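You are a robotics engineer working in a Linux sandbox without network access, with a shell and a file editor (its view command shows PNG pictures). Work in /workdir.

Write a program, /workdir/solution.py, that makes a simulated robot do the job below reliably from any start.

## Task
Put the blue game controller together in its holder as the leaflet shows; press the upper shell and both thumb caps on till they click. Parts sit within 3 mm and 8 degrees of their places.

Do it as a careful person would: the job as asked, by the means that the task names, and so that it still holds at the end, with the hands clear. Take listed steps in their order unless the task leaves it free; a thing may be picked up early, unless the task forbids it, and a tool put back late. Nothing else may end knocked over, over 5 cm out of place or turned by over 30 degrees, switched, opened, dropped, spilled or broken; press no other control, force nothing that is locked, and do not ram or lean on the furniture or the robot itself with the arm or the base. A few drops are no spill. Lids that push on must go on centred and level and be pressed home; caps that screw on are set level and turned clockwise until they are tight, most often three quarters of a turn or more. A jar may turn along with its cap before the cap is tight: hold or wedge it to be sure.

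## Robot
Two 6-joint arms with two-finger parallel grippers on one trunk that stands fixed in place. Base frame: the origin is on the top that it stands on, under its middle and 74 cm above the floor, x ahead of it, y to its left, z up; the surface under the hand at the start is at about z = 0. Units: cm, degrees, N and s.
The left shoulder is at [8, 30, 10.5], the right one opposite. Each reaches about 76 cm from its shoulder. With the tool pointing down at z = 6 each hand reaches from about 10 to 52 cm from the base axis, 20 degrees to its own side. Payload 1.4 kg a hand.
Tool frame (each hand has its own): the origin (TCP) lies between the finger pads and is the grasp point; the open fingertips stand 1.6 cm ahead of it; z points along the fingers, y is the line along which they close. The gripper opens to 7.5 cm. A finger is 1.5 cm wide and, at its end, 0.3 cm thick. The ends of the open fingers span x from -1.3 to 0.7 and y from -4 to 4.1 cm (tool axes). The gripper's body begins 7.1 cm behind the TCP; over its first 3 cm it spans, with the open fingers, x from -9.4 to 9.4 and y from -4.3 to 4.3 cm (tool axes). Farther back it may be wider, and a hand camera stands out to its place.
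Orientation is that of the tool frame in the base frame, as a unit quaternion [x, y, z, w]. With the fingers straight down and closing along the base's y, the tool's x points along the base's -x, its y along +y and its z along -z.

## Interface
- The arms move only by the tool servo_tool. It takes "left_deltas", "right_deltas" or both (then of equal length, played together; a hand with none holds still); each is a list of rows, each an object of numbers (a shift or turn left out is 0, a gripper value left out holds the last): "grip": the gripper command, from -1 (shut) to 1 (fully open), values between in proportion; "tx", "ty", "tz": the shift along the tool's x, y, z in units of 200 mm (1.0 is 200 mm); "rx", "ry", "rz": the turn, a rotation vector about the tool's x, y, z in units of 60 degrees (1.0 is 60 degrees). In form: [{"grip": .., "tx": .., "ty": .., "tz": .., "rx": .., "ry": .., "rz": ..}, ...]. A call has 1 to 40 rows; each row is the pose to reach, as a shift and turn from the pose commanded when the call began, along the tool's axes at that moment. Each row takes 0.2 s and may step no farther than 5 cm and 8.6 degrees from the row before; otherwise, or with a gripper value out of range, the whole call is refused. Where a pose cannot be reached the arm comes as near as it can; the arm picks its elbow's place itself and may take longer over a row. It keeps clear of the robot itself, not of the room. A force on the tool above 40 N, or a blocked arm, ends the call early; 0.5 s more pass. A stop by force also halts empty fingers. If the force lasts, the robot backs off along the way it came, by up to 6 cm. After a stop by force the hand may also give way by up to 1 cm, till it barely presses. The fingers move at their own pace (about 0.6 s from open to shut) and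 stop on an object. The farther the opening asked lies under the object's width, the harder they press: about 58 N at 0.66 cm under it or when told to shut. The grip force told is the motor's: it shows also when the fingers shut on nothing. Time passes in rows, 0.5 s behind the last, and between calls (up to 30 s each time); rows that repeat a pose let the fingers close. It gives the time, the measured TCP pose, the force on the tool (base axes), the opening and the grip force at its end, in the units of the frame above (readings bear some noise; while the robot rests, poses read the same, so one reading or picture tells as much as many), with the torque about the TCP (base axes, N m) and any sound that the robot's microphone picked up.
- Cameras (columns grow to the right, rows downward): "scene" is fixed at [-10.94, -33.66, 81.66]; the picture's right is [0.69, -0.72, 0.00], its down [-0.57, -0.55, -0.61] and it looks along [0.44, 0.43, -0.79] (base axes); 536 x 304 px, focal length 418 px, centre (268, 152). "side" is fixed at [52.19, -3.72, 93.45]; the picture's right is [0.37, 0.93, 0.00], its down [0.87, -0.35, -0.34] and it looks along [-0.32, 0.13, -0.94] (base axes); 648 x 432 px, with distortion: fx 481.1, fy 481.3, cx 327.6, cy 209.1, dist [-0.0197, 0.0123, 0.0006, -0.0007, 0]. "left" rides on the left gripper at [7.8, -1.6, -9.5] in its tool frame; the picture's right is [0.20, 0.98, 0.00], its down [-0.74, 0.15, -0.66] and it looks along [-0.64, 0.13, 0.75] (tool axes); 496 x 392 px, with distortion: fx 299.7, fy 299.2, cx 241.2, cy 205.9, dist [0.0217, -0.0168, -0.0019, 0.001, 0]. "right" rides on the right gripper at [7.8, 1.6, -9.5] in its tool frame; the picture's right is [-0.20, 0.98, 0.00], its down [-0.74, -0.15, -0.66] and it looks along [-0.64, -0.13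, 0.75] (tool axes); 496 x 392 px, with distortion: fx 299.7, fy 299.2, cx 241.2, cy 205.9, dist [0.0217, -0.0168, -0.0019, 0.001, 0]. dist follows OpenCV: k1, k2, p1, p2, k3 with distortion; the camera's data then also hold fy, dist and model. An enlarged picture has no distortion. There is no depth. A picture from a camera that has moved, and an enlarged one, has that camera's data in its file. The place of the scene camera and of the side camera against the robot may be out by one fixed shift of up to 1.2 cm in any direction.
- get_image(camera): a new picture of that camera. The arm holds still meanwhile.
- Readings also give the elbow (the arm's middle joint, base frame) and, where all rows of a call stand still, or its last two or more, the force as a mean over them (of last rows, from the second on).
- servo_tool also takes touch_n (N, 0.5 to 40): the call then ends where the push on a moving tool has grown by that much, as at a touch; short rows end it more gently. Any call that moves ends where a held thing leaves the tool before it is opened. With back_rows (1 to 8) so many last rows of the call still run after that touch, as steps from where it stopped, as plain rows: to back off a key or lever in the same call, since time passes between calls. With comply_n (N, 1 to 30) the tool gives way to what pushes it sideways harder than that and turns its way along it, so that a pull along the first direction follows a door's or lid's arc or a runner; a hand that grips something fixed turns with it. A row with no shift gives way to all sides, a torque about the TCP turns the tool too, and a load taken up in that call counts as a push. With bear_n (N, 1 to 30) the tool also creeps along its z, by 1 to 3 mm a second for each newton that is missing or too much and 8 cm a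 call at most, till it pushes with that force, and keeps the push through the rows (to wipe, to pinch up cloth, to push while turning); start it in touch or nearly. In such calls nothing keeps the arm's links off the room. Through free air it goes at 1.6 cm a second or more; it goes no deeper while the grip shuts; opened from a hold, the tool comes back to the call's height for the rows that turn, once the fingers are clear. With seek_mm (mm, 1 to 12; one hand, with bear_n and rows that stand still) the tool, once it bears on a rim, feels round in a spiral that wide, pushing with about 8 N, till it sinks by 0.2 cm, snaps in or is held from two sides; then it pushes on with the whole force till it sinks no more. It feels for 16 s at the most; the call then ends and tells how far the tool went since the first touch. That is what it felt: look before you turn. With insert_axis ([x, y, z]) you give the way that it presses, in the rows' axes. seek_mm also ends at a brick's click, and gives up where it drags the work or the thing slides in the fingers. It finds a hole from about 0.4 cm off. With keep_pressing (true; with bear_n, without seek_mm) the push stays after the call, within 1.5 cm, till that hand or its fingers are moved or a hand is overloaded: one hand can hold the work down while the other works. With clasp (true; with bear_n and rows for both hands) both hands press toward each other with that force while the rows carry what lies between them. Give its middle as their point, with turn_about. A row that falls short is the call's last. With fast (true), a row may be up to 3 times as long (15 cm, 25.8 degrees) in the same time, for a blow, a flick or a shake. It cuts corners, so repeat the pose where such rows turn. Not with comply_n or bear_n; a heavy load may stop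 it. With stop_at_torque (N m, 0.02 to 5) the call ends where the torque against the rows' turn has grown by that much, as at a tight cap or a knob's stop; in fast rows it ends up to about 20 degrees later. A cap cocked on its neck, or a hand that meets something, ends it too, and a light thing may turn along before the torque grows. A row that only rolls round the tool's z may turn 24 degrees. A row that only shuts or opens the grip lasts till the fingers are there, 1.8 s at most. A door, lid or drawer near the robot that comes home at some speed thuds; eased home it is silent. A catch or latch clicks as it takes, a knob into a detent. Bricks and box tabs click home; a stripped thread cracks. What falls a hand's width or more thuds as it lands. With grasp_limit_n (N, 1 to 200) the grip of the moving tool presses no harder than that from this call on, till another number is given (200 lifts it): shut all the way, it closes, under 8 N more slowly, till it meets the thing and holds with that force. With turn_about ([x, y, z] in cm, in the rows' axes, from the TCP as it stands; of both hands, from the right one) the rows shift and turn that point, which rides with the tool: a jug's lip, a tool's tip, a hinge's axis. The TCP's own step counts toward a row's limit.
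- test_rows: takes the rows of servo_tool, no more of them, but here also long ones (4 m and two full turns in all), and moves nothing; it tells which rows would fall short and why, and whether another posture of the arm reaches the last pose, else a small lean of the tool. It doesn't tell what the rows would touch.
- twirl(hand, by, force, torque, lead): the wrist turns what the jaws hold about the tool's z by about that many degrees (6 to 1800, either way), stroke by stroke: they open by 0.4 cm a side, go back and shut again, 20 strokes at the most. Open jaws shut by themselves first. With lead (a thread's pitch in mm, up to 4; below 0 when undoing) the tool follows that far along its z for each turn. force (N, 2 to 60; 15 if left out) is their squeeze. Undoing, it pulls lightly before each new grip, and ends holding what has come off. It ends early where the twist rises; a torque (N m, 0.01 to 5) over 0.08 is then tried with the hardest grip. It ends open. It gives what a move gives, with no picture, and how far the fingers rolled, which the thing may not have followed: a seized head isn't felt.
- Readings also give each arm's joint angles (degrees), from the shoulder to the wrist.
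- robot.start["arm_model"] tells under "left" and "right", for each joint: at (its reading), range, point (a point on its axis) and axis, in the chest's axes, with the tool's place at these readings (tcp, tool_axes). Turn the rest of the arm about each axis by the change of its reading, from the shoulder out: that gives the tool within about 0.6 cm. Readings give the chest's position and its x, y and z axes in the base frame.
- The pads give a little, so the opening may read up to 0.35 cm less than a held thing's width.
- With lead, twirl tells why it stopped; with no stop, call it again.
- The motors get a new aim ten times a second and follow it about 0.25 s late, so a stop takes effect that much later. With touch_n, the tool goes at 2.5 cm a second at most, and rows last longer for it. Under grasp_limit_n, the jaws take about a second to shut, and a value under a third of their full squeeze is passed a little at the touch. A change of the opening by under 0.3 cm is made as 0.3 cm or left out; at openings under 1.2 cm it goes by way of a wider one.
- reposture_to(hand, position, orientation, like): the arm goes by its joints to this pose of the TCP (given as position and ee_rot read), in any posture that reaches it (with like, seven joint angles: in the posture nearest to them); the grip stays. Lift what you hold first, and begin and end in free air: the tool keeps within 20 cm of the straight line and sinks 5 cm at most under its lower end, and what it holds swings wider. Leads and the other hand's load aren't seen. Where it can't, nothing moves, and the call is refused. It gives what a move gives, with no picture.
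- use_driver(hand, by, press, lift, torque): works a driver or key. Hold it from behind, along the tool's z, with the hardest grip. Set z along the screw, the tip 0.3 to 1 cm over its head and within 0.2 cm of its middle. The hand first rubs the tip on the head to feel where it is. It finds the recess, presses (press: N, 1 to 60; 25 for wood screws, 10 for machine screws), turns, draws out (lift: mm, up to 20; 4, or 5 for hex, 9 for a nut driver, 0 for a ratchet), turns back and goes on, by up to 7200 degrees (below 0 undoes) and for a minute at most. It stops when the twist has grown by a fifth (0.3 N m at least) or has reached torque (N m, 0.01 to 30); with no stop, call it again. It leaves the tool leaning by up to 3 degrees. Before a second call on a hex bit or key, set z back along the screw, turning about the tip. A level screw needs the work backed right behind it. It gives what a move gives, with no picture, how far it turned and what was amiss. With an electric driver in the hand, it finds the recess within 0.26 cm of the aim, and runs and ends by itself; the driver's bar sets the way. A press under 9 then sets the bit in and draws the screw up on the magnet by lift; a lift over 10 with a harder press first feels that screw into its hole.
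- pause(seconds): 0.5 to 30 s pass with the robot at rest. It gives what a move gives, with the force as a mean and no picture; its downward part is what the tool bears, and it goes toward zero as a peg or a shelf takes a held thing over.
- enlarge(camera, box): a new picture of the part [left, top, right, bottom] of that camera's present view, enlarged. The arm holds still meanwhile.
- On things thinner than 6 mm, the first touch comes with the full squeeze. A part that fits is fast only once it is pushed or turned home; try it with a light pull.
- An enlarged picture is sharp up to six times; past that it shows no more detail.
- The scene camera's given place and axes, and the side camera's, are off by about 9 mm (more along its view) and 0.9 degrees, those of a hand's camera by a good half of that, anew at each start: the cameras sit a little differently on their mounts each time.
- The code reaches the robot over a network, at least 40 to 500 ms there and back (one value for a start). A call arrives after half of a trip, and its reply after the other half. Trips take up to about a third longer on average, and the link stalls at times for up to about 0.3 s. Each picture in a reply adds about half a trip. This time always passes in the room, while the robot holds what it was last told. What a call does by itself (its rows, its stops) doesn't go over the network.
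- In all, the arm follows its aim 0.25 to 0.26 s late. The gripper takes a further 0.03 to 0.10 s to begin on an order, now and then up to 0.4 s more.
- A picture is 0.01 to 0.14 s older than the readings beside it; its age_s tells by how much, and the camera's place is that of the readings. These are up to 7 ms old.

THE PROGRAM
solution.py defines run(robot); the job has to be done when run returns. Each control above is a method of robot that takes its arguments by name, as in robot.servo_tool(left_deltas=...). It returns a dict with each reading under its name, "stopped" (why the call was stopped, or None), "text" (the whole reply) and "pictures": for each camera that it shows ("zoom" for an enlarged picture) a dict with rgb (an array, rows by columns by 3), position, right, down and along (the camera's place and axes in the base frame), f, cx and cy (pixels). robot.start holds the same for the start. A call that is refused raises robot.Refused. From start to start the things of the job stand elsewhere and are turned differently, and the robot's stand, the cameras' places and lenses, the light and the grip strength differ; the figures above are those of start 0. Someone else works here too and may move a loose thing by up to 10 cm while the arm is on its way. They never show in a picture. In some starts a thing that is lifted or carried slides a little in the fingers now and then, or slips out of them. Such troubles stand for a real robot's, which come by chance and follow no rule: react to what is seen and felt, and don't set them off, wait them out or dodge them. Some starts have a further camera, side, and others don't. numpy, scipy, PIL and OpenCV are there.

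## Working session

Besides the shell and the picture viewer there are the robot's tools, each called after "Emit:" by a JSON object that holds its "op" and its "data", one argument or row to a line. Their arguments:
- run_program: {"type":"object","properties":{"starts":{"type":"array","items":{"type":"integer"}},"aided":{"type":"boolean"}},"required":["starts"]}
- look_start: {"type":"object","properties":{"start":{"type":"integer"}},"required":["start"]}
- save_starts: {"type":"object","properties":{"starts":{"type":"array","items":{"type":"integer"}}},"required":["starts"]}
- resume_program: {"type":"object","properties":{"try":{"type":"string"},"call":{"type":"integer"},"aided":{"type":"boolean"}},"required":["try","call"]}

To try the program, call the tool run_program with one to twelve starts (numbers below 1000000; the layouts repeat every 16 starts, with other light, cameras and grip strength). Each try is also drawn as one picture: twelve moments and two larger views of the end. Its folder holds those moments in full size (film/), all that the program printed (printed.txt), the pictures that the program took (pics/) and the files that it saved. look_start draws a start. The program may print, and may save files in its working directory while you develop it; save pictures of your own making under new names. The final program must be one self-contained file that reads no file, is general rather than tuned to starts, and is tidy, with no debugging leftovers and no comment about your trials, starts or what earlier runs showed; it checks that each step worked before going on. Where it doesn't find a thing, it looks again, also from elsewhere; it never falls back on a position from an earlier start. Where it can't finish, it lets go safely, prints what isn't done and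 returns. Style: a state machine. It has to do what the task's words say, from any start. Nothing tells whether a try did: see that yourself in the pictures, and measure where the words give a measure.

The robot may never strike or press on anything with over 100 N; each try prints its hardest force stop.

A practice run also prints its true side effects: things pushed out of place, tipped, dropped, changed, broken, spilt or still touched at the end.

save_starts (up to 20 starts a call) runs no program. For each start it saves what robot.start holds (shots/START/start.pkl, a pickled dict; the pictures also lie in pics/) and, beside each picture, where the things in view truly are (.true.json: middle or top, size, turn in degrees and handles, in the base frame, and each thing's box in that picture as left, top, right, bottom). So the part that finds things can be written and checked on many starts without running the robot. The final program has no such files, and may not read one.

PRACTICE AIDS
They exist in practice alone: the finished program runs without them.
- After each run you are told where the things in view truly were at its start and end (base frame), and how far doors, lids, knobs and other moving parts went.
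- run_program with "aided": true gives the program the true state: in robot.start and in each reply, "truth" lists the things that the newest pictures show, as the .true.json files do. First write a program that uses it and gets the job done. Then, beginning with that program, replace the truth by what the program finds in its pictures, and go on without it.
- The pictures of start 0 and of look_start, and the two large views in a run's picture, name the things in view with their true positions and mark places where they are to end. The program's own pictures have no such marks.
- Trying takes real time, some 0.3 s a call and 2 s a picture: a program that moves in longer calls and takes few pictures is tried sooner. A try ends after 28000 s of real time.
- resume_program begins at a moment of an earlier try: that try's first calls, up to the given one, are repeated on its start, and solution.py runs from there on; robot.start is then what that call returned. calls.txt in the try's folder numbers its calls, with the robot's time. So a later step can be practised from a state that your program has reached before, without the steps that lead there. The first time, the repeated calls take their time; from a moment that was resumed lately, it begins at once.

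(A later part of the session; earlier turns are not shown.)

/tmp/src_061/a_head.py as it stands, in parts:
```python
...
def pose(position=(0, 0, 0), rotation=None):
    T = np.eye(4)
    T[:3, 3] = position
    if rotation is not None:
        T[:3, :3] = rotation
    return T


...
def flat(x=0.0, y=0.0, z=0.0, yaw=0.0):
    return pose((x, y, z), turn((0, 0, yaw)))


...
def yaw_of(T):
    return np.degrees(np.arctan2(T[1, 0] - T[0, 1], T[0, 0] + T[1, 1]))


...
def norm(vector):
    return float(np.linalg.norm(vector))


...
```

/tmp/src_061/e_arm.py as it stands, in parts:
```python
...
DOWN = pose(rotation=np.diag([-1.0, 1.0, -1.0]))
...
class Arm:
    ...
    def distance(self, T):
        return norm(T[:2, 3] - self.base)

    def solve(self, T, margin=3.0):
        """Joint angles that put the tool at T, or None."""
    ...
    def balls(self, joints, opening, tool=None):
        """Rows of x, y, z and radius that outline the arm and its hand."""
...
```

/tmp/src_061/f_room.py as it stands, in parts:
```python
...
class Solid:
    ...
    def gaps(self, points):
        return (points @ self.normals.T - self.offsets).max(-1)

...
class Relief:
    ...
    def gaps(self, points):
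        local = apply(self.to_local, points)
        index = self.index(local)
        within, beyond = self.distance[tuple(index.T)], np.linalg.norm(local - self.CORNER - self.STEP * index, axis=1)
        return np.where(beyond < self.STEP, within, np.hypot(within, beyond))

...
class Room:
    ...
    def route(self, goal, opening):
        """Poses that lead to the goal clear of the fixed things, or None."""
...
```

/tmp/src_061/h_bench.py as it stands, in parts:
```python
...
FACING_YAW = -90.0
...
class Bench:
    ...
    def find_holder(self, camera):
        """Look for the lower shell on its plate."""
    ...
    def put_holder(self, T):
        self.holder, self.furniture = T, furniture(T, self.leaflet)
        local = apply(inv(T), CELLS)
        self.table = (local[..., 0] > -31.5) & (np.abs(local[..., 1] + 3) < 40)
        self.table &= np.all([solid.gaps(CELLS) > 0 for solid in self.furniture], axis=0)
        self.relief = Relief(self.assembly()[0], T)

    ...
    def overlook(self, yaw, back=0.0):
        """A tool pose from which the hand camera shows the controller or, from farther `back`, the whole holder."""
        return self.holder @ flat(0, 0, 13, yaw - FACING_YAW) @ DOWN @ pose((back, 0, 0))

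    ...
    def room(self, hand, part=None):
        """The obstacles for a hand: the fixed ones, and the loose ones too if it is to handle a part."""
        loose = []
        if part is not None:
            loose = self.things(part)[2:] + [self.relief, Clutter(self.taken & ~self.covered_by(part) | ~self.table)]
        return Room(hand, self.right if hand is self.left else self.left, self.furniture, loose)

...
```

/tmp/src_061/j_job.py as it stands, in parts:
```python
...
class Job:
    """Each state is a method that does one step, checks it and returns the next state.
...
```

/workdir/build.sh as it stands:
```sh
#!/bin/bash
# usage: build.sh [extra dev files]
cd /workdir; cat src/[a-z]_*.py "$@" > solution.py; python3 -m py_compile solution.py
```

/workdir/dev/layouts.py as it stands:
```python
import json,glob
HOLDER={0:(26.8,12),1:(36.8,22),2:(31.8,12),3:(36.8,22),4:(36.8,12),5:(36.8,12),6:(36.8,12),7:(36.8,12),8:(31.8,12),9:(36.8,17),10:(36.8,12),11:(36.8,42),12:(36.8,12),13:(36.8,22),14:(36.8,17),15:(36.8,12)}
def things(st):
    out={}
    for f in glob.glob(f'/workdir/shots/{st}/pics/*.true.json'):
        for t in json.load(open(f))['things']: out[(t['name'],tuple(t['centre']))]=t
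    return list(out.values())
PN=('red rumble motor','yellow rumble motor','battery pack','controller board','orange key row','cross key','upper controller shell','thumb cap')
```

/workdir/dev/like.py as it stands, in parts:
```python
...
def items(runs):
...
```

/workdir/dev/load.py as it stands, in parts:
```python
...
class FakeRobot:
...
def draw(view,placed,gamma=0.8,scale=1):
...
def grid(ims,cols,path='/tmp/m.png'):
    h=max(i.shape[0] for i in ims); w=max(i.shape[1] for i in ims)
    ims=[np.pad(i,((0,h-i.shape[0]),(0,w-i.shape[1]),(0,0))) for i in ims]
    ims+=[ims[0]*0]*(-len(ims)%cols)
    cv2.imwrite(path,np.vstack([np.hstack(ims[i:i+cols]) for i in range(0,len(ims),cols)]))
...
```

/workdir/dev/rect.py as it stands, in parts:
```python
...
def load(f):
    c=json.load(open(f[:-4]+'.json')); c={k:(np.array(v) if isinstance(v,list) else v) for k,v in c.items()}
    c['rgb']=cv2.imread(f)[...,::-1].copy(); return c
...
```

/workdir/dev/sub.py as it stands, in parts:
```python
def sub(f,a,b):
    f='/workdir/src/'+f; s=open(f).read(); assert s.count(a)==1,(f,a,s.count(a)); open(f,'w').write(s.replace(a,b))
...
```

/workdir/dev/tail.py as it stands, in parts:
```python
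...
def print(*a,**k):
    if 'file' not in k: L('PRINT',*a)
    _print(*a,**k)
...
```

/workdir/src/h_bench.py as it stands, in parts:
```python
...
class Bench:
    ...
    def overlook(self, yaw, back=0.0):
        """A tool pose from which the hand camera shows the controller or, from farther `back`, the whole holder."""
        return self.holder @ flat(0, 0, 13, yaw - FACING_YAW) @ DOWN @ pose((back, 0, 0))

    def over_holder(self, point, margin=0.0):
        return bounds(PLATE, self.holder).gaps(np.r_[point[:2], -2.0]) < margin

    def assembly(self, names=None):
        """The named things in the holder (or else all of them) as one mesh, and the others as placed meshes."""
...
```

View /tmp/m.png

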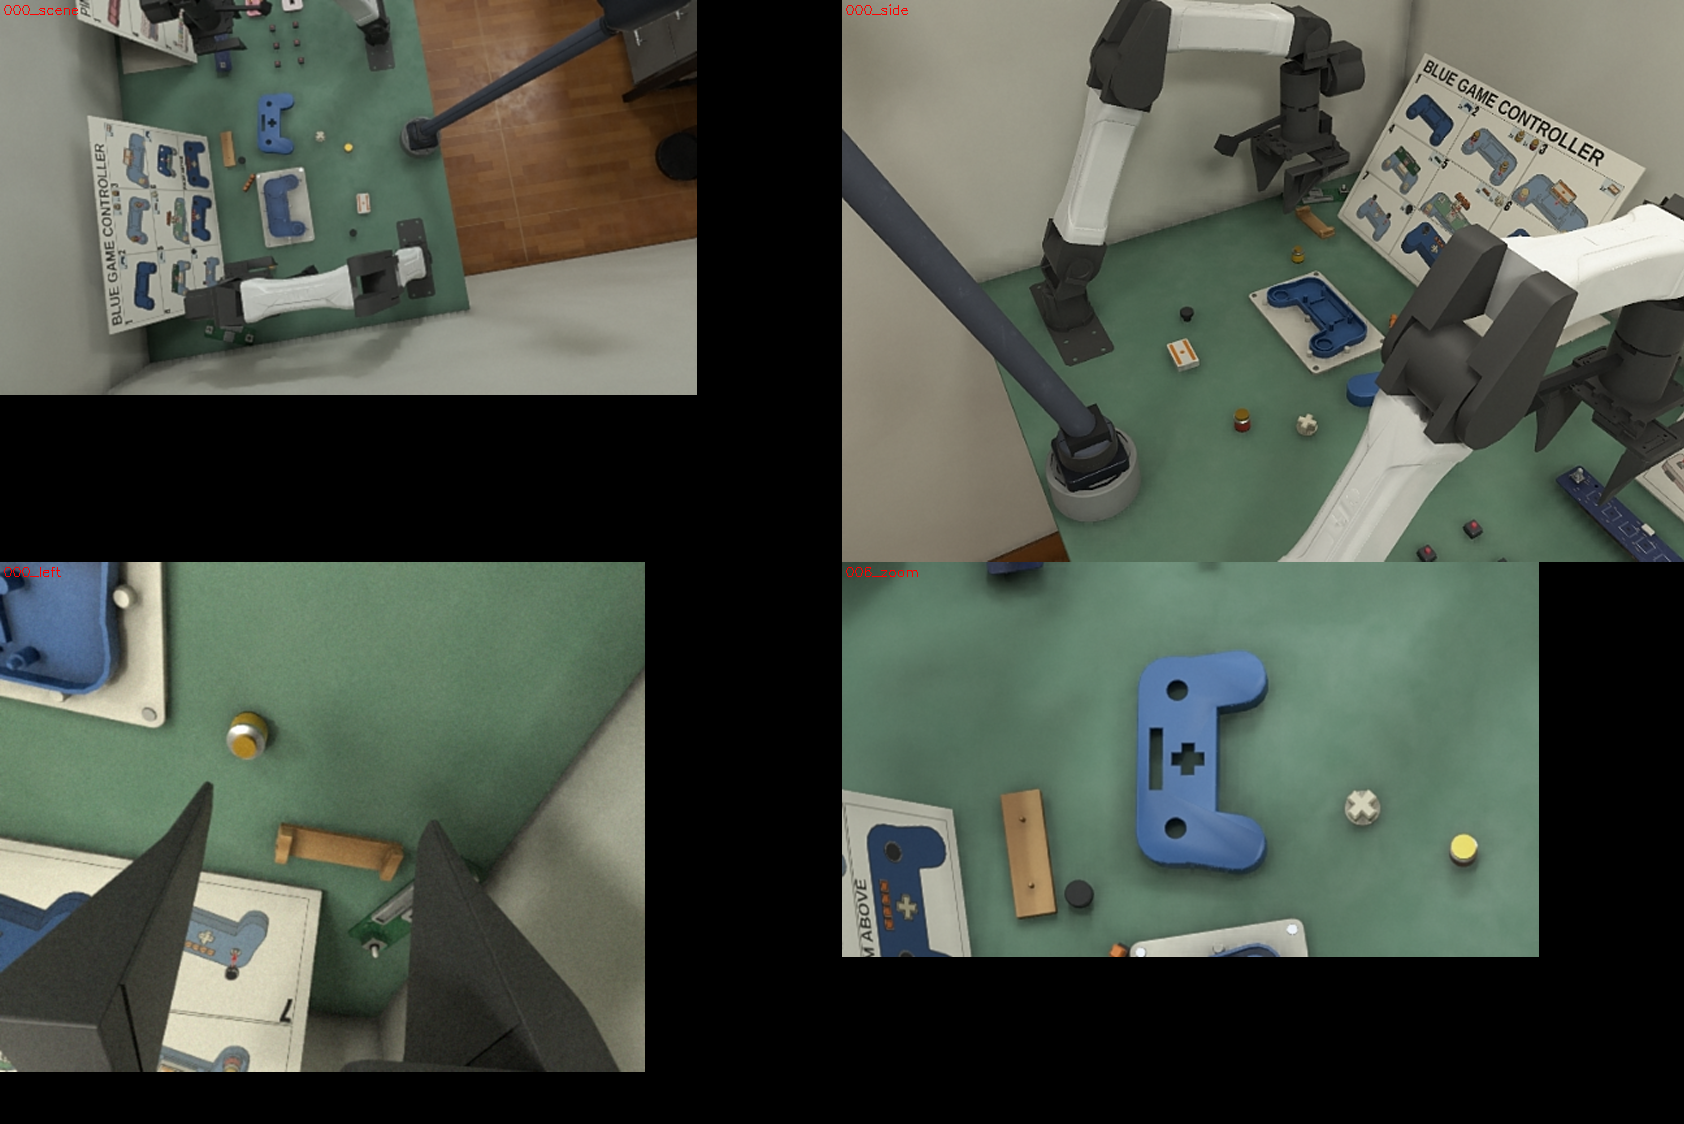

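```bash
cd /workdir; cat > /tmp/t154.py <<'E'
exec(open('/workdir/dev/load.py').read())
st=int(sys.argv[1])
for t in json.load(open(f'/workdir/shots/{st}/pics/000_scene.true.json'))['things']:
    print({k:v for k,v in t.items() if k in('name','middle','top','turn','size')})
job=Job(FakeRobot(st)); b=job.bench
print(job.find_holder()); print(b.holder, yaw_of(b.holder))
h=b.left; room=b.room(h)
print('home',h.pose[:3,3],room.gaps(h.joints,h.pose,7.5), [ (thing.gaps(h.arm.balls(h.joints,7.5,h.pose)[:,:3])-h.arm.balls(h.joints,7.5,h.pose)[:,3]).min() for thing in room.fixed])
for yaw in (0,-40,40):
    g=b.overlook(yaw); j=h.arm.solve(g,margin=0.0)
    print(yaw,g[:3,3],j, j is not None and room.gaps(j,g,7.5), room.route(g,7.5) is not None)
E
python3 /tmp/t154.py 154
```

```text
{'name': 'red rumble motor', 'size': [2.0, 2.0, 2.3]}
{'name': 'yellow rumble motor', 'size': [2.0, 2.0, 2.3]}
{'name': 'battery pack', 'size': [4.8, 3.0, 1.1]}
{'name': 'controller board', 'size': [12.4, 4.4, 2.1]}
{'name': 'cross key', 'size': [2.5, 2.5, 1.7]}
{'name': 'orange key row', 'size': [5.0, 0.9, 1.7]}
{'name': 'upper controller shell', 'size': [15.9, 9.1, 1.9]}
{'name': 'thumb cap', 'size': [2.0, 2.0, 1.7]}
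{'name': 'key switch', 'size': [1.6, 1.6, 1.5]}
{'name': 'keypad board', 'size': [19.2, 4.0, 2.0]}
{'name': 'key switch', 'size': [1.6, 1.6, 1.5]}
{'name': 'key switch', 'size': [1.6, 1.6, 1.5]}
{'name': 'long board rest', 'size': [13.0, 2.4, 1.4]}
{'name': 'small board rest', 'size': [8.6, 2.6, 1.4]}
{'name': 'key switch', 'size': [1.6, 1.6, 1.5]}
{'name': 'lower controller shell', 'size': [15.9, 9.1, 2.1]}
<bound method Job.take_bearings of <__main__.Job object at 0x7f25890a8440>>
[[-0.    1.    0.   39.11]
 [-1.   -0.   -0.   10.61]
 [-0.    0.    1.    0.  ]
 [ 0.    0.    0.    1.  ]] -90.08913923320249
home [39.63 29.7  11.14] (np.float64(6.453861659742953), 9.0) [np.float64(10.138507281427628), np.float64(51.44613834025705), np.float64(6.453861659742953), np.float64(17.58809850534228)]
0 [39.11 10.61 13.  ] [27.32 35.98 56.01 88.   90.   27.24] (np.float64(9.647183642620707), 9.0) True
-40 [39.11 10.61 13.  ] None False False
40 [39.11 10.61 13.  ] [24.39 29.74 65.82 84.44 90.   64.32] (np.float64(11.446979820450778), 9.0) True
```

```bash
cd /workdir; cat > /tmp/t154b.py <<'E'
exec(open('/workdir/dev/load.py').read())
from PIL import Image
st=154; D='/workdir/runs/061_start154/pics/'
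for t in json.load(open(f'/workdir/shots/{st}/pics/000_scene.true.json'))['things']:
    if 'shell' in t['name']: print(t)
class Replay(FakeRobot):
    n=0
    def nxt(s):
        s.n+=1
        f=glob.glob(D+f'{s.n:03d}_*.png')[0]; name=f.split('_')[-1][:-4]
        d=json.load(open(f[:-4]+'.json')); d['rgb']=np.array(Image.open(f).convert('RGB'))
        return dict(s.start,text='',pictures={name:d})
    def get_image(s,camera): return s.nxt()
    def enlarge(s,camera,box): return s.nxt()
job=Job(Replay(st)); b=job.bench
_bf=best_fit
def best_fit(*a,**k):
    f=_bf(*a,**k); print('fit',f.pose[:3,3],yaw_of(f.pose),f.score,f.count); ims.append(draw(a[0],[(a[1],f.pose)],scale=1.5)); return f
ims=[]
print(job.find_holder()); print(b.holder, yaw_of(b.holder))
grid(ims,2)
h=b.left; room=b.room(h)
print('home',h.pose[:3,3],room.gaps(h.joints,h.pose,7.5), [ (thing.gaps(h.arm.balls(h.joints,7.5,h.pose)[:,:3])-h.arm.balls(h.joints,7.5,h.pose)[:,3]).min() for thing in room.fixed])
for yaw in (0,-40,40):
    g=b.overlook(yaw); j=h.arm.solve(g,margin=0.0)
    print(yaw,g[:3,3],j, j is not None and room.gaps(j,g,7.5), room.route(g,7.5) is not None)
E
python3 /tmp/t154b.py
```

```text
{'name': 'upper controller shell', 'centre': [35.8, -9.6, 1.0], 'size': [15.9, 9.1, 1.9], 'yaw': -99.0, 'tilt': 0, 'foot_top_z': [0.0, 1.9], 'box': [198, 71, 226, 119]}
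{'name': 'lower controller shell', 'centre': [36.8, 12.0, 1.7], 'size': [15.9, 9.1, 2.1], 'yaw': -90.0, 'tilt': 0, 'foot_top_z': [0.6, 2.7], 'box': [202, 134, 235, 183]}
fit [ 38.09 -10.78   0.63] -99.01587409895531 0.2023957903713733 816
fit [39.17 10.59  0.16] -89.98628933149965 0.7070562447363399 741
<bound method Job.take_bearings of <__main__.Job object at 0x7f6323764d70>>
[[ 0.    1.    0.   39.17]
 [-1.    0.    0.   10.59]
 [ 0.    0.    1.    0.  ]
 [ 0.    0.    0.    1.  ]] -89.98628933149966
home [39.63 29.7  11.14] (np.float64(6.396636853875379), 9.0) [np.float64(10.159823042226883), np.float64(51.50336314612463), np.float64(6.396636853875379), np.float64(17.58809850534228)]
0 [39.17 10.59 13.  ] None False False
-40 [39.17 10.59 13.  ] None False False
40 [39.17 10.59 13.  ] [24.38 29.9  65.57 84.52 90.   64.41] (np.float64(11.42370978694748), 9.0) True
```

```bash
cd /workdir; cat dev/layouts.py | head -40; cat dev/sub.py; cat src/i_plan.py
```

```text
import json,glob
HOLDER={0:(26.8,12),1:(36.8,22),2:(31.8,12),3:(36.8,22),4:(36.8,12),5:(36.8,12),6:(36.8,12),7:(36.8,12),8:(31.8,12),9:(36.8,17),10:(36.8,12),11:(36.8,42),12:(36.8,12),13:(36.8,22),14:(36.8,17),15:(36.8,12)}
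def things(st):
    out={}
    for f in glob.glob(f'/workdir/shots/{st}/pics/*.true.json'):
        for t in json.load(open(f))['things']: out[(t['name'],tuple(t['centre']))]=t
    return list(out.values())
PN=('red rumble motor','yellow rumble motor','battery pack','controller board','orange key row','cross key','upper controller shell','thumb cap')
def sub(f,a,b):
    f='/workdir/src/'+f; s=open(f).read(); assert s.count(a)==1,(f,a,s.count(a)); open(f,'w').write(s.replace(a,b))
A,M,C,F,E,R,G,B,P,J='a_head.py b_mesh.py c_models.py d_fit.py e_arm.py f_room.py g_parts.py h_bench.py i_plan.py j_job.py'.split()
# ---------------------------------------------------------------- planning a move

HOVER, RAKE_WAY, TIPPED = 5.5, 9.0, 40
LEANS = (0, 15, -15, 27, -30, 36, 43)
SETTING_DOWN = [DOWN @ pose(rotation=turn((0, -lean, 0))) for lean in range(min(LEANS), max(LEANS) + 1)]


class Move:
    """One handling of a part that lies at `source`.  `grasp` is the tool's pose in the part's frame.

    The part goes to its seat, unless it has a `spot` on the table to be set down at, turned as in
    `rest`, or is only raked along the table by `pull`.
    """

    def __init__(self, cost, hand, part, hold, grasp, source, opening):
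        self.cost, self.hand, self.part, self.hold = cost, hand, part, hold
        self.grasp, self.source, self.opening = grasp, source, opening
        self.rest, self.spot, self.pull = part.upright[0], None, None

    def at_hand(self):
        """Whether the hand already stands over the part as this move needs it."""
        offset = inv(self.source @ self.grasp) @ self.hand.pose
        return norm(offset[:2, 3]) < 3.5 and angle_between(np.eye(4), offset) < 20


class Planner:
    """Chooses how to bring a part to its seat: at once, or by way of a free spot on the table."""

    def __init__(self, bench, part):
        self.bench, self.part = bench, part
        self.rooms = {hand: bench.room(hand, part) for hand in (bench.left, bench.right)}
        free = bench.room(bench.left)
        self.seating = {hold: free.cost(bench.holder @ part.seat @ hold.tool(), hold.width + 1, 2.0)
                        for hold in part.holds}
        self.things = bench.things(part)

    def priced(self, move):
        tool, middle = move.source @ move.grasp, apply(move.source, [self.part.middle])
        eye = apply(tool, move.hand.mount[:3, 3])
        move.cost += self.rooms[move.hand].cost(tool, move.opening, HOVER) + self.part.misgiving(tool)
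        move.cost += 15 * any(thing.gaps(middle) > 0.3 and thing.hides(eye, middle, 0.2) for thing in self.things)
        shutting = [(x, side * width / 2, FINGER_TIP) for x in (0.7, -0.44) for side in (1, -1)
                    for width in np.arange(move.hold.width + 0.2, move.opening, 0.2)]
        move.cost += 30 * any(self.bench.relief.gaps(apply(tool, np.reshape(shutting, (-1, 3)))) < 0)
        move.cost -= min(1 + 1.5 * self.part.approaches, 8) * move.at_hand()
        return move

    def picks(self, hand, sources, hold, lean=0.0, cant=0.0, extra=0.0):
        """The feasible moves that take the part from some poses with a given hold."""
        grasp, moves = hold.tool(lean, cant), []
        for T in sources:
            for slack, risk in ((1.6, 0.0), (0.9, 3.0)):
                opening = min(max(hold.width, 0.8) + slack, FULL_OPENING)
                moves.append(self.priced(Move(extra + risk, hand, self.part, hold, grasp, T, opening)))
                if moves[-1].cost < extra + 3:
                    break
        return [move for move in moves if move.cost < np.inf]

    def direct(self, source):
        """The best move from a pose to the seat, or None."""
        holds = [hold for hold in self.part.holds if self.seating[hold] < np.inf]
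        if self.part.round:
            holds = sorted(holds, key=self.seating.get)[:1]
        hand, sources = self.bench.left, self.part.turned(source)
        moves = [move for hold in holds for move in self.picks(hand, sources, hold, extra=self.seating[hold])]
        return min(moves, key=lambda move: move.cost, default=None)

    def liftings(self, source):
        """Moves that lift the part as it is from a pose."""
        part, moves = self.part, []
        holds = part.holds[:1] if part.round else part.holds + part.spare_holds
        for lean, cant in itertools.chain(zip(LEANS, itertools.repeat(0)), itertools.product((15, -15, 32), (14, -14))):
            awkward = (lean / 18) ** 2 + abs(cant) / 3
            if sum(move.cost < awkward for move in moves) > 1:
                continue
            for hand, hold in itertools.product(self.rooms, holds):
                if not cant or hold.width < 2.3 and not part.broad:
                    offside = norm(hold.middle) / 4 * (hold not in part.holds) + (hold.width < 0.6)
                    moves += self.picks(hand, part.turned(source), hold, lean, cant, awkward + offside)
        return moves

    def tipped_picks(self, source, hold, lean, rotation, extra):
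        """Moves of either hand that take the tipped part and set it down so turned."""
        rest = self.part.resting(rotation)
        moves = [move for hand in self.rooms for move in self.picks(hand, [source], hold, lean, extra=extra)]
        for move in moves:
            move.rest = raised(rest, max(0.25 - lowest_tip(rest @ move.grasp, 0), 0))
        return moves

    def rightings(self, source):
        """Moves that take the tipped part leaning one way, and set it down leaning the other."""
        moves, aim = [], max(tilt_of(source) - 72, 12)
        for hold, lean in itertools.product(self.part.tipped_holds(source), LEANS):
            held = inv(hold.tool(lean))
            way = min((T @ held for T in SETTING_DOWN), key=lambda T: -T[2, 2])
            if tilt_of(way) < tilt_of(source) - 30:
                awkward = max(tilt_of(way) - aim, 0) / 1.5 + (lean / 30) ** 2
                moves += self.tipped_picks(source, hold, lean, way[:3, :3], awkward)
        return moves

    def tipped_moves(self):
        """Moves that right the part or, where there is little room for that, bring it into the open as it lies."""
        part, source = self.part, self.part.pose
        holds = part.tipped_holds(source) + part.tipped_holds(source, endwise=True)
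        moves = [move for hold, lean in itertools.product(holds, LEANS)
                 for move in self.tipped_picks(source, hold, lean, source[:3, :3], 9 + (lean / 18) ** 2)]
        return moves if self.bench.over_holder(apply(source, part.middle), 1.0) else moves + self.rightings(source)

    def rakings(self):
        """Moves that reach behind the part and draw it to where it is easier to lift."""
        part, moves = self.part, []
        elbow_room = self.bench.elbow_room(part, ~self.bench.taken, True)
        leans = [lean for lean in LEANS if lean > 0]
        for hand, yaw, lean, offside in itertools.product(self.rooms, range(0, 360, 10), leans, (0, 0.7, -0.7)):
            behind = turn((0, 0, yaw))[:, 0]
            middle = apply(flat(yaw=yaw), ((part.outline @ behind).max() + 1.0, offside, 0))
            hold, pull = Hold(yaw, 1.5, 0.35, middle[:2]), -RAKE_WAY * part.pose[:3, :3] @ behind
            way = [apply(pose(share * pull) @ part.pose, part.outline) for share in (0.5, 0.75, 1.0)]
            if at_cells(elbow_room, np.vstack(way)).min() > 0:
                cost = 3 + abs(wrap(yaw, 90)) / 15 + 3 * abs(offside)
                cost += self.rooms[hand].cost(pose(pull) @ part.pose @ hold.tool(lean), hold.width, HOVER)
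                moves.append(self.priced(Move(cost, hand, part, hold, hold.tool(lean), part.pose, hold.width)))
                moves[-1].pull = pull
        moves = sorted((move for move in moves if move.cost < np.inf), key=lambda move: move.cost)[:4]
        for move in moves:
            move.cost += min((onward.cost for onward in self.liftings(pose(move.pull) @ part.pose)), default=np.inf)
        return moves

    def spots(self, move, elbow_room):
        """Free places on the table as (awkwardness, x, y), the best first."""
        cells, room = CELLS[::5, ::5], elbow_room[::5, ::5]
        reach = [np.linalg.norm(cells[..., :2] - arm.base, axis=-1) for arm in (move.hand.arm, self.bench.left.arm)]
        way = sum(np.linalg.norm(cells - T[:3, 3], axis=-1) for T in (move.source, self.bench.holder))
        cost = sum(((distance - 30) / 14) ** 2 for distance in reach) + way / 30
        cost += np.maximum(self.part.size[0] / 2 + 3 - room, 0) / 2
        fits = room > self.part.size[1] / 3 + 0.8
        return sorted(zip(cost[fits], *cells[fits].T[:2]))[:60]

    def onward(self, spot):
        """The best move that takes the part further once it has been set down at a spot, or None."""
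        if tilt_of(spot) > TIPPED:
            return min(self.rightings(spot), key=lambda move: move.cost, default=None)
        return self.direct(flat(*apply(spot, self.part.middle)[:2], 0, yaw_of(spot)) @ self.part.upright[0])

    def cost_to(self, move, place):
        """The cost of a move that sets the part down at a place."""
        return move.cost + self.rooms[move.hand].cost(place @ move.rest @ move.grasp, move.opening, HOVER)

    def relay(self, moves, own_place=False):
        """Give one of the moves a free spot, if possible one from which the part is easily taken further."""
        part, best, least = self.part, None, np.inf
        elbow_room = self.bench.elbow_room(part, self.bench.free, own_place)
        for count, (awkward, x, y) in enumerate(self.spots(moves[0], elbow_room)):
            for place in (flat(x, y, 0, yaw) for yaw in range(0, 360, 30)):
                room = at_cells(elbow_room, apply(place @ moves[0].rest, part.outline)).min()
                base = awkward + max(2.5 - room, 0) ** 2 * 2
                if room < 0.8 or base + moves[0].cost > least - 0.5 - 0.3 * count:
                    continue
                cost, k = min((base + self.cost_to(move, place), k) for k, move in enumerate(moves[:4]))
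                if cost < least:
                    onward = self.onward(place @ moves[k].rest)
                    cost += 30 + 2 * self.bench.left.arm.distance(place) if onward is None else onward.cost
                    if cost < least:
                        best, least, spot = moves[k], cost, place @ moves[k].rest
        if best is not None:
            best.spot = spot
        return best

    def choose(self, to_seat):
        """The next move; one that only sets the part down elsewhere, unless it may go `to_seat`."""
        part, tipped = self.part, tilt_of(self.part.pose) > TIPPED
        direct = self.direct(part.pose) if to_seat and not tipped else None
        moves = sorted(self.tipped_moves() if tipped else self.liftings(part.pose), key=lambda move: move.cost)
        least = moves[0].cost if moves else np.inf
        if direct is not None and direct.cost < least + 5:
            return direct
        flat_on_table = self.bench.lies_flat(part, part.pose, 1.6)
        if least > 10 and part.broad and flat_on_table:
            rake = min(self.rakings(), key=lambda move: move.cost, default=None)
            if rake is not None and rake.cost < least:
                return rake
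        return (self.relay(moves, to_seat and flat_on_table) if moves else None) or direct
```

```bash
cd /workdir; cat > /tmp/p62.py <<'E'
exec(open('/workdir/dev/sub.py').read())
sub(B,'''        """A tool pose from which the hand camera shows the controller or, from farther `back`, the whole holder."""
        return self.holder @ flat(0, 0, 13, yaw - FACING_YAW) @ DOWN @ pose((back, 0, 0))
''','''        """A tool pose from which the hand camera shows the controller or, from farther `back`, the whole holder.
        Where the wrist doesn't bend that far, it lies lower and nearer to the arm's base."""
        arm, above = self.left.arm, self.holder @ flat(0, 0, 13, yaw - FACING_YAW) @ DOWN @ pose((back, 0, 0))
        inward = np.r_[(arm.base - above[:2, 3]) / arm.distance(above), -0.4]
        options = (pose(way * inward) @ above for way in np.arange(0, 8, 0.5))
        return next((T for T in options if arm.solve(T, margin=1.5) is not None), above)
''')
E
python3 /tmp/p62.py; cat > /tmp/t2.py <<'E'
exec(open('/workdir/dev/load.py').read())
job=Job(FakeRobot(154)); b=job.bench; h=b.left
for xy in sorted(set(HOLDER.values())):
  for dx in (0.5,1.5,3.0):
    b.put_holder(flat(xy[0]+dx,xy[1],0,-90))
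    out=[]
    for yaw,back in ((0,0),(-40,0),(40,0),(0,3.5),(-50,3.5)):
        g=b.overlook(yaw,back); nom=b.holder @ flat(0, 0, 13, yaw - FACING_YAW) @ DOWN @ pose((back, 0, 0))
        out.append(f"{norm((g-nom)[:2,3]):.1f}{'' if b.room(h).route(g,7.5) is not None else 'X'}")
    print(xy,dx,out)
E
python3 /tmp/t2.py; grep -h "holder" runs/056_start13[0-3]/log.txt | head -8
```

```text
(26.8, 12) 0.5 ['0.0', '0.0', '0.0', '0.0', '0.0']
(26.8, 12) 1.5 ['0.0', '0.0', '0.0', '0.0', '0.0']
(26.8, 12) 3.0 ['0.0', '0.0', '0.0', '0.0', '0.0']
(31.8, 12) 0.5 ['0.0', '0.0', '0.0', '0.0', '0.0']
(31.8, 12) 1.5 ['0.0', '0.0', '0.0', '0.0', '0.0']
(31.8, 12) 3.0 ['0.0', '0.0', '0.0', '0.0', '0.0']
(36.8, 12) 0.5 ['0.0', '0.0', '0.0', '0.0', '0.0']
(36.8, 12) 1.5 ['0.0', '0.0', '0.0', '0.0', '0.0']
(36.8, 12) 3.0 ['0.5', '1.0', '0.0', '0.0', '0.0']
(36.8, 17) 0.5 ['0.0', '0.0', '0.0', '0.0', '0.0']
(36.8, 17) 1.5 ['0.0', '0.0', '0.0', '0.0', '0.0']
(36.8, 17) 3.0 ['0.0', '0.0', '0.0', '0.0', '0.0']
(36.8, 22) 0.5 ['0.0', '0.0', '0.0', '0.0', '0.0']
(36.8, 22) 1.5 ['0.0', '0.0', '0.0', '0.0', '0.0']
(36.8, 22) 3.0 ['0.0', '0.0', '0.0', '0.0', '0.0']
(36.8, 42) 0.5 ['0.0', '0.0', '0.0', '0.0', '0.0']
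(36.8, 42) 1.5 ['0.0', '0.0', '0.0', '0.0', '0.0']
(36.8, 42) 3.0 ['0.0', '0.0', '0.0', '0.0', '0.0']
[0 0s] == find_holder lower shell (t 0)
[12 36s]    #2 sight_holder assembly score 0.75 n 1018 at [32.13 12.98 -0.16] yaw -94.8 tilt 3.2 moved [ 0.54 -0.72 -0.16  3.15 -0.51  1.3 ] 
[15 44s]    #3 sight_holder assembly score 0.76 n 1013 at [31.98 12.42 -0.01] yaw -90.1 tilt 0.1 moved [-0.01  0.   -0.01 -0.01  0.08  0.08] 
[23 104s]    #12 sight_holder assembly score 0.71 n 358 at [32.38 12.04 -0.13] yaw -89.8 tilt 1.0 moved [ 0.17  0.08 -0.13 -0.69 -0.75  0.31] 
[33 186s]    #26 sight_holder assembly score 0.72 n 459 at [31.83 13.07 -0.17] yaw -89.2 tilt 2.6 moved [-0.05  0.   -0.17  1.82  1.9   0.93] 
[38 228s]    #32 sight_holder assembly score 0.73 n 492 at [32.67 11.81  0.08] yaw -90.2 tilt 0.5 moved [-0.05 -0.09  0.08 -0.52  0.   -0.11] 
[99 346s]    #64 sight_holder assembly score 0.72 n 452 at [32.5  12.93 -0.26] yaw -89.2 tilt 1.8 moved [ 0.07 -0.08 -0.26  1.71  0.56  0.93] 
[0 0s] == find_holder lower shell (t 0)
```

```bash
cd /workdir; ls runs/061_start159 | head; ls runs/061_start159/pics/*.png | wc -l; cat runs/061_start159/printed.txt; cat runs/061_start156/printed.txt; cat src/g_parts.py
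```

```text
calls.txt
film
film.png
pics
printed.txt
solution.py
292
the controller is assembled
yellow motor: the yellow motor isn't where it was seen
upper shell: it doesn't go into its seat
yellow motor: it has been knocked out of its place
the controller is assembled
# ---------------------------------------------------------------- the parts and how they are held

class Hold:
    """A way to hold a part: the tool's yaw against it, the width between the pads, the height of
    the fingertips above its underside and the middle of the pinch.  For a part that has tipped
    over these refer to a `frame` other than its own."""

    def __init__(self, yaw, width, tip, middle=(0.0, 0.0), frame=np.eye(4)):
        self.yaw, self.width, self.tip, self.middle, self.frame = yaw, width, tip, middle, frame
        self.pinch = apply(frame, (*middle, tip + 0.4))

    def tool(self, lean=0.0, cant=0.0):
        """The tool's pose in the part's frame.  A lean points the fingers away from the hand
        camera, a cant tips them sideways."""
        tool = DOWN @ pose(rotation=turn((0, -lean, 0)))
        corners = apply(tool, [(0.7, 0, FINGER_TIP), (-0.44, 0, FINGER_TIP)])
        ahead = corners[:, 0].mean() + 0.1 - 0.011 * lean
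        return (self.frame @ flat(*self.middle, self.tip, self.yaw) @ pose(rotation=turn((cant, 0, 0)))
                @ pose((-ahead, 0, -corners[:, 2].min())) @ tool)

    def squared(self, T):
        """What the pads make of a part's pose in the tool's frame when they shut on it."""
        across = (T @ self.tool())[:3, 1]
        pinch = apply(T, self.pinch)
        return pose(pinch * (1, 0, 1), turn(np.degrees(np.cross(across, (0, 1, 0))))) @ pose(-pinch) @ T


class Part:
    """A part of the controller.

    It looks the same after a turn by `period`, and `tilts` are the angles at which it may lie
    after a fall.  From above it shows as a patch of `tint` whose area lies within `areas`.
    `seat` is its place in the holder's frame, `entry` the height above that at which it may first
    touch, `home` the height under which it is in, and `guides` names what it is lined up with.
    `holds` serve to seat it, `spare_holds` only to move it about the table, and each list of
    `presses` to press it at one point till it clicks.  `pose` is where it lies, if known.
    """

    def __init__(self, name, mesh, period, tilts, tint, areas, seat, entry, guides, holds, spare_holds=(),
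                 home=0.18, presses=(), soft=False, close_up=None):
        self.name, self.mesh, self.period, self.tint, self.areas = name, mesh, period, tint, areas
        self.seat, self.entry, self.home, self.guides = seat, entry, home, guides
        self.holds, self.spare_holds, self.presses = holds, list(spare_holds), presses
        self.size = np.ptp(mesh.points, axis=0)
        self.middle = (mesh.points.min(0) + mesh.points.max(0)) / 2
        self.outline = np.vstack([mesh.points[mesh.lines].mean(1), mesh.points])
        self.round, self.broad, self.soft = period < 90, self.size[0] * self.size[1] > 12, soft
        self.depth_doubt = (0.7 if soft else 0.45) / self.size[0]
        self.focus, self.field = close_up or (self.middle, min(norm(self.size) + 2, 13))
        self.upright = self.tilted([0])
        self.tipped = self.tilted(tilts, (0, 45) if period == 90 else (0,))
        self.propped = self.tilted((32, 58, 122, 148) if tilts else (), range(0, period, 45), 15)
        self.pose, self.fallen, self.shifted = None, False, False
        self.failed_grasps, self.false_places = [], []
        self.setbacks = self.moves = self.approaches = self.pressings = 0

    def resting(self, rotation):
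        """The pose at which the part, so turned, lies on the table with its middle over the origin."""
        T = pose(rotation=rotation) @ pose(-self.middle)
        return raised(T, -apply(T, self.mesh.points)[:, 2].min())

    def tilted(self, tilts, spins=(0,), step=10):
        """Resting poses at some tilts, facing every way.  `spins` are turns about the part's own axis."""
        level = [(yaw, 0) for yaw in ([0] if self.round else np.arange(0, self.period, 7.5))]
        askew = list(itertools.product(range(0, 360, step), spins))
        return [self.resting(turn((0, 0, yaw)) @ turn((tilt, 0, 0)) @ turn((0, 0, spin)))
                for tilt in tilts for yaw, spin in (askew if tilt % 180 else level)]

    def turned(self, T):
        """All the poses at which the part looks as it does at T."""
        return [T @ flat(yaw=yaw) for yaw in np.arange(0, 360, self.period)]

    def resembles(self, other):
        return other.tint == self.tint and norm(other.size - self.size) < 0.1

    def tipped_holds(self, T, endwise=False):
        """Holds on the part as it lies tipped at T.  They pinch it where it is widest along an axis about
        which it can be turned upright, or `endwise` by its top and its underside."""
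        middle, points, holds = apply(T, self.middle), apply(T, self.outline), []
        if endwise:
            yaws = np.degrees(np.arctan2(T[1, 2], T[0, 2])) + np.array([90, 270]) if abs(tilt_of(T) - 90) < 15 else []
        elif tilt_of(T) < 155:
            yaws = np.degrees(np.arctan2(T[1, 2], T[0, 2])) + np.array([0, 180])
        else:
            yaws = np.degrees(np.arctan2(T[1, 0], T[0, 0])) + np.arange(0, 360, 30 if self.round else 90)
        for yaw in yaws:
            frame = flat(*middle[:2], points[:, 2].min(), yaw)
            local = apply(inv(frame), points)
            width = np.ptp(local[:, 1])
            widest = local[np.abs(local[:, 1]) > width / 2 - 0.12]
            x, _, z = (widest.min(0) + widest.max(0)) / 2
            if width < FULL_OPENING - 1:
                holds.append(Hold(0, width, max(z - 0.5, 0.2), (x, 0), inv(T) @ frame))
        return holds

    def misgiving(self, tool):
        """The extra cost of a tool pose that is like some at which the part couldn't be taken."""
        return sum(12 * np.exp(-norm(T[:3, 3] - tool[:3, 3]) ** 2 / 8 - (angle_between(T, tool) / 25) ** 2)
                   for T in self.failed_grasps)

    def shown_by(self, fit):
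        """Whether a fit is good enough.  It has to be better if it is the first to show the part so
        tipped, or if the part was sought there in vain."""
        middle = apply(fit.pose, self.middle)
        misses = sum(norm(middle[:2] - place[:2]) < 2.5 for place in self.false_places)
        known = (self.pose is not None and norm((apply(self.pose, self.middle) - middle)[:2]) < 1.5
                 and self.pose[:3, 2] @ fit.pose[:3, 2] > 0.93)
        enough = min(0.44 + (not known) * (0.1 * (tilt_of(fit.pose) > 30) + 0.06 * misses), 0.62)
        return fit.count > 25 and fit.likeness > enough


def shell_with(parts):
    """The lower shell and some parts in it, as one part's mesh."""
    placed = [(LOWER_SHELL, np.eye(4))] + [(part.mesh, part.seat) for part in parts]
    return joined([(mesh, raised(T, -PLATE_TOP)) for mesh, T in placed])


def controller_parts():
    """The parts in the order of the leaflet."""
    def all_round(width, tip):
        return [Hold(yaw, width, tip) for yaw in (90, 60, 120, 30, 150)]

    def motor(name, mesh, x):
        return Part(name, mesh, 15, (90, 180), "warm", (0.7, 16), flat(x, -2.36, FLOOR), 0.62, shell,
                    all_round(1.98, 1.1))

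    def cap(name, x):
        return Part(name, cap_shape, 15, (40, 68, 90, 180), "dark", (1.2, 16), board @ flat(x, 0.04, 1.29), 0.8,
                    ("board", "upper shell"), all_round(2.0, 0.75), home=0.4, presses=[all_round(0, 1.7)], soft=True)

    shell, board, cap_shape = ("lower shell",), flat(0, 1.83, POST_TOP), cap_mesh()
    parts = [
        motor("red motor", motor_mesh((150, 45, 35), 0.84), -5.92),
        motor("yellow motor", motor_mesh((160, 130, 20), 0.595), 5.92),
        Part("battery", battery_mesh(), 180, (90, 180), "light", (4, 36), flat(0, 1.8, FLOOR), 0.35, shell,
             [Hold(90, 4.8, 0.55), Hold(0, 3.02, 0.55), Hold(180, 3.02, 0.55)], home=0.25),
        Part("board", board_mesh(), 360, (), "green", (8, 90), board, 0.6, shell,
             [Hold(yaw, 2.4, 0.2, (0, -0.8)) for yaw in (90, 270)],
             [Hold(yaw, 1.58, 0.4, (x, 0)) for yaw in range(0, 360, 90) for x in (5, -5)]
             + [Hold(yaw, 0.42, 1.4, (x, 0)) for yaw in range(15, 360, 30) for x in (5, -5)]),
        Part("key row", key_row_mesh(), 180, (90,), "warm", (1.5, 18), board @ flat(0, 1.448, 0.255), 0.33, ("board",),
             [Hold(90, 4.39, 0.9), Hold(0, 0.84, 0.75), Hold(180, 0.84, 0.75)],
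             [Hold(0, 0.84, 0.7, (x, 0)) for x in (1.15, -1.15)]),
        Part("cross key", cross_key_mesh(), 90, (98, 180), "light", (1.5, 16), board @ flat(0, -0.8, 0.255), 0.33,
             ("board",), [Hold(90, 2.2, 0.85)], [Hold(45, 2.12, 0.7)]),
        Part("upper shell", upper_shell_mesh(), 360, (), "blue", (35, 190), flat(0, 0, RIM), 0.6, None,
             [Hold(yaw, 5.59, 0.7, (0, 1.83)) for yaw in (0, 180)],
             [Hold(yaw + 9 * side, 3.85, 0.7, (5.9 * side, -2.2)) for yaw in (90, 270) for side in (1, -1)],
             home=0.25, close_up=((0, 2.0, 1.6), 6.0),
             presses=[[Hold(yaw, 5.4, 1.95, (0, y)) for yaw in (90, 270)] for y in (0.6, 1.6, -0.2)]),
        cap("left thumb cap", -5.0),
        cap("right thumb cap", 5.0),
    ]
    return [Part("lower shell", shell_with(parts), 360, (), "blue", (35, 190), flat(z=PLATE_TOP), 0.85, ("plate",),
                 [Hold(0, 5.59, 0.3, (-2.1, 1.83)), Hold(180, 5.59, 0.3, (2.1, 1.83))], home=0.25)] + parts
```

```bash
cd /workdir; ./build.sh dev/tail.py; wc -l solution.py
```

```text
2449 solution.py
```

Emit:
{"op": "run_program", "data": {
  "starts": [154,156,159]
}}

```text
start 154: the program ran to its end; ended at 670 s after 592 calls; force stops 0; side effects: none; picture: runs/063_start154/film.png
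truly, at the start (base frame, cm): red rumble motor middle [18.4, -0.4, 1.2], turned 168.0 degrees; yellow rumble motor middle [41.9, 26.0, 1.2], turned 65.0 degrees; battery pack middle [16.9, 14.2, 0.6], turned -94.0 degrees; controller board middle [54.5, 40.7, 1.1], turned 159.0 degrees; cross key middle [25.1, -4.7, 0.9], turned 128.0 degrees; orange key row middle [44.7, 4.5, 0.9], turned -128.0 degrees; upper controller shell middle [35.8, -9.6, 1.0], turned -99.0 degrees; thumb cap middle [20.7, 21.2, 0.9], turned 47.0 degrees; key switch middle [32.8, -30.5, 0.8], turned -90.0 degrees; keypad board middle [47.0, -35.0, 2.4], turned -90.0 degrees; key switch middle [33.2, -25.5, 0.8], turned -90.0 degrees; key switch middle [33.2, -35.5, 0.8], turned -90.0 degrees; long board rest middle [47.0, -35.0, 0.7], turned -90.0 degrees; small board rest middle [49.5, 33.1, 0.7], turned -89.0 degrees; key switch middle [27.0, -25.5, 0.8], turned -90.0 degrees; lower controller shell middle [36.8, 12.0, 1.7], turned -90.0 degrees
truly, at the end (base frame, cm): red rumble motor middle [34.2, 17.9, 2.1], turned -161.0 degrees; yellow rumble motor middle [34.2, 6.0, 2.1], turned 35.0 degrees; battery pack middle [38.5, 11.9, 1.5], turned -90.0 degrees; controller board middle [38.5, 11.9, 3.2], turned -91.0 degrees; cross key middle [37.6, 12.0, 3.2], turned 179.0 degrees; orange key row middle [39.9, 11.9, 3.2], turned -91.0 degrees; upper controller shell middle [36.7, 12.0, 2.8], turned -90.0 degrees; thumb cap middle [38.4, 6.9, 4.3], turned 59.0 degrees; thumb cap middle [38.5, 16.9, 4.3], turned -111.0 degrees; key switch middle [32.8, -30.5, 0.8], turned -90.0 degrees; keypad board middle [47.0, -35.0, 2.4], turned -90.0 degrees; key switch middle [33.2, -25.5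, 0.8], turned -90.0 degrees; key switch middle [33.2, -35.5, 0.8], turned -90.0 degrees; long board rest middle [47.0, -35.0, 0.7], turned -90.0 degrees; small board rest middle [49.5, 33.1, 0.7], turned -89.0 degrees; key switch middle [27.0, -25.5, 0.8], turned -90.0 degrees
upper shell: the upper shell isn't where it was seen
the controller is assembled

start 156: the program ran to its end; ended at 776 s after 655 calls; force stops 0; side effects: none; picture: runs/063_start156/film.png
truly, at the start (base frame, cm): red rumble motor middle [18.1, -6.0, 1.2], turned -178.0 degrees; yellow rumble motor middle [26.5, 13.9, 1.2], turned 137.0 degrees; battery pack middle [35.7, 36.7, 0.6], turned -159.0 degrees; controller board middle [20.3, 24.5, 1.1], turned -92.0 degrees; cross key middle [45.9, 5.8, 0.9], turned 115.0 degrees; orange key row middle [22.2, -12.5, 0.9], turned 6.0 degrees; upper controller shell middle [40.4, -9.4, 1.0], turned 88.0 degrees; thumb cap middle [27.0, -7.3, 0.9], turned -56.0 degrees; thumb cap middle [49.7, 11.4, 0.9], turned -116.0 degrees; small board rest middle [46.5, 31.0, 0.7], turned -90.0 degrees; key switch middle [32.8, -30.5, 0.8], turned -90.0 degrees; keypad board middle [47.0, -35.0, 2.4], turned -90.0 degrees; key switch middle [33.2, -25.5, 0.8], turned -90.0 degrees; key switch middle [33.2, -35.5, 0.8], turned -90.0 degrees; long board rest middle [47.0, -35.0, 0.7], turned -90.0 degrees; key switch middle [27.4, -30.5, 0.8], turned -90.0 degrees
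truly, at the end (base frame, cm): red rumble motor middle [34.3, 18.0, 2.1], turned 153.0 degrees; yellow rumble motor middle [34.3, 6.1, 2.1], turned 153.0 degrees; battery pack middle [38.5, 12.0, 1.5], turned -90.0 degrees; controller board middle [38.5, 12.1, 3.2], turned -91.0 degrees; cross key middle [37.6, 12.0, 3.2], turned 180.0 degrees; orange key row middle [39.9, 12.0, 3.2], turned 90.0 degrees; upper controller shell middle [36.7, 12.1, 2.8], turned -90.0 degrees; thumb cap middle [38.5, 17.1, 4.3], turned -118.0 degrees; thumb cap middle [38.4, 7.1, 4.3], turned 17.0 degrees; small board rest middle [46.5, 31.0, 0.7], turned -90.0 degrees; key switch middle [32.8, -30.5, 0.8], turned -90.0 degrees; keypad board middle [47.0, -35.0, 2.4], turned -90.0 degrees; key switch middle [33.2, -25.5, 0.8], turned -90.0 degrees; long board rest middle [47.0, -35.0, 0.7], turned -90.0 degrees; key switch middle [33.2, -35.5, 0.8], turned -90.0 degrees; key switch middle [27.4, -30.5, 0.8], turned -90.0 degrees
the controller is assembled

start 159: the program ran to its end; ended at 735 s after 693 calls; force stops 0; side effects: none; picture: runs/063_start159/film.png
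truly, at the start (base frame, cm): red rumble motor middle [25.1, 12.7, 1.2], turned 132.0 degrees; yellow rumble motor middle [25.4, 1.3, 1.2], turned -96.0 degrees; battery pack middle [58.7, 39.5, 0.6], turned 100.0 degrees; controller board middle [37.7, 33.9, 1.1], turned 164.0 degrees; cross key middle [18.6, -11.1, 0.9], turned -39.0 degrees; orange key row middle [15.0, 2.5, 0.9], turned -106.0 degrees; upper controller shell middle [40.0, -10.1, 1.0], turned -90.0 degrees; thumb cap middle [20.3, 5.7, 0.9], turned -108.0 degrees; thumb cap middle [51.2, -12.6, 0.9], turned 27.0 degrees; small board rest middle [46.5, 31.0, 0.7], turned -90.0 degrees; key switch middle [32.8, -30.5, 0.8], turned -90.0 degrees; keypad board middle [47.0, -35.0, 2.4], turned -90.0 degrees; key switch middle [33.2, -25.5, 0.8], turned -90.0 degrees; key switch middle [33.2, -35.5, 0.8], turned -90.0 degrees; long board rest middle [47.0, -35.0, 0.7], turned -90.0 degrees; key switch middle [27.4, -30.5, 0.8], turned -90.0 degrees
truly, at the end (base frame, cm): red rumble motor middle [34.2, 18.0, 2.1], turned 137.0 degrees; yellow rumble motor middle [34.2, 6.1, 2.1], turned -65.0 degrees; controller board middle [38.5, 12.0, 3.2], turned -91.0 degrees; cross key middle [37.7, 12.1, 3.2], turned 90.0 degrees; orange key row middle [39.9, 12.0, 3.2], turned -91.0 degrees; upper controller shell middle [36.7, 12.1, 2.8], turned -90.0 degrees; thumb cap middle [38.5, 17.0, 4.3], turned -78.0 degrees; thumb cap middle [38.4, 7.0, 4.3], turned 133.0 degrees; small board rest middle [46.5, 31.0, 0.7], turned -90.0 degrees; keypad board middle [47.0, -35.0, 2.4], turned -90.0 degrees; key switch middle [32.8, -30.5, 0.8], turned -90.0 degrees; key switch middle [33.2, -25.5, 0.8],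 turned -90.0 degrees; long board rest middle [47.0, -35.0, 0.7], turned -90.0 degrees; key switch middle [33.2, -35.5, 0.8], turned -90.0 degrees; key switch middle [27.4, -30.5, 0.8], turned -90.0 degrees; key switch middle [27.0, -25.5, 0.8], turned -90.0 degrees
red motor: the red motor isn't where it was seen
the controller is assembled
```

```bash
cd /workdir; ls runs/061_start159/pics/*_left.png | sed 's/.*\///' | tr '\n' ' ' | head -c 1500; echo; python3 - <<'E'
import glob,cv2,numpy as np
fs=sorted(glob.glob('/workdir/runs/061_start159/pics/*_left.png'))
ims=[]
for f in fs[8:]:
    im=cv2.resize(cv2.imread(f),None,fx=0.36,fy=0.36,interpolation=cv2.INTER_AREA)
    cv2.putText(im,f.split('/')[-1][:3],(2,12),0,0.45,(0,0,255),1); ims.append(im)
cols=10; ims+=[ims[0]*0]*(-len(ims)%cols)
cv2.imwrite('/tmp/m.png',np.vstack([np.hstack(ims[i:i+cols]) for i in range(0,len(ims),cols)]))
E
```

```text
000_left.png 001_left.png 012_left.png 014_left.png 015_left.png 029_left.png 046_left.png 052_left.png 069_left.png 085_left.png 089_left.png 093_left.png 096_left.png 101_left.png 109_left.png 115_left.png 131_left.png 135_left.png 138_left.png 142_left.png 145_left.png 149_left.png 154_left.png 162_left.png 168_left.png 186_left.png 205_left.png 221_left.png 234_left.png 249_left.png 254_left.png 257_left.png 261_left.png 269_left.png 274_left.png 292_left.png 304_left.png 319_left.png 323_left.png 326_left.png 330_left.png 334_left.png 341_left.png 347_left.png 361_left.png 366_left.png 369_left.png 372_left.png 375_left.png 379_left.png 383_left.png 391_left.png 429_left.png 447_left.png 451_left.png 454_left.png 458_left.png 465_left.png 503_left.png 521_left.png 525_left.png 528_left.png 531_left.png 534_left.png 538_left.png 546_left.png 551_left.png 572_left.png 577_left.png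 591_left.png 596_left.png 599_left.png 602_left.png 605_left.png 609_left.png 616_left.png 633_left.png 674_left.png 689_left.png 693_left.png 696_left.png 699_left.png 702_left.png 706_left.png 710_left.png 714_left.png 719_left.png 726_left.png 731_left.png 748_left.png 753_left.png 
```

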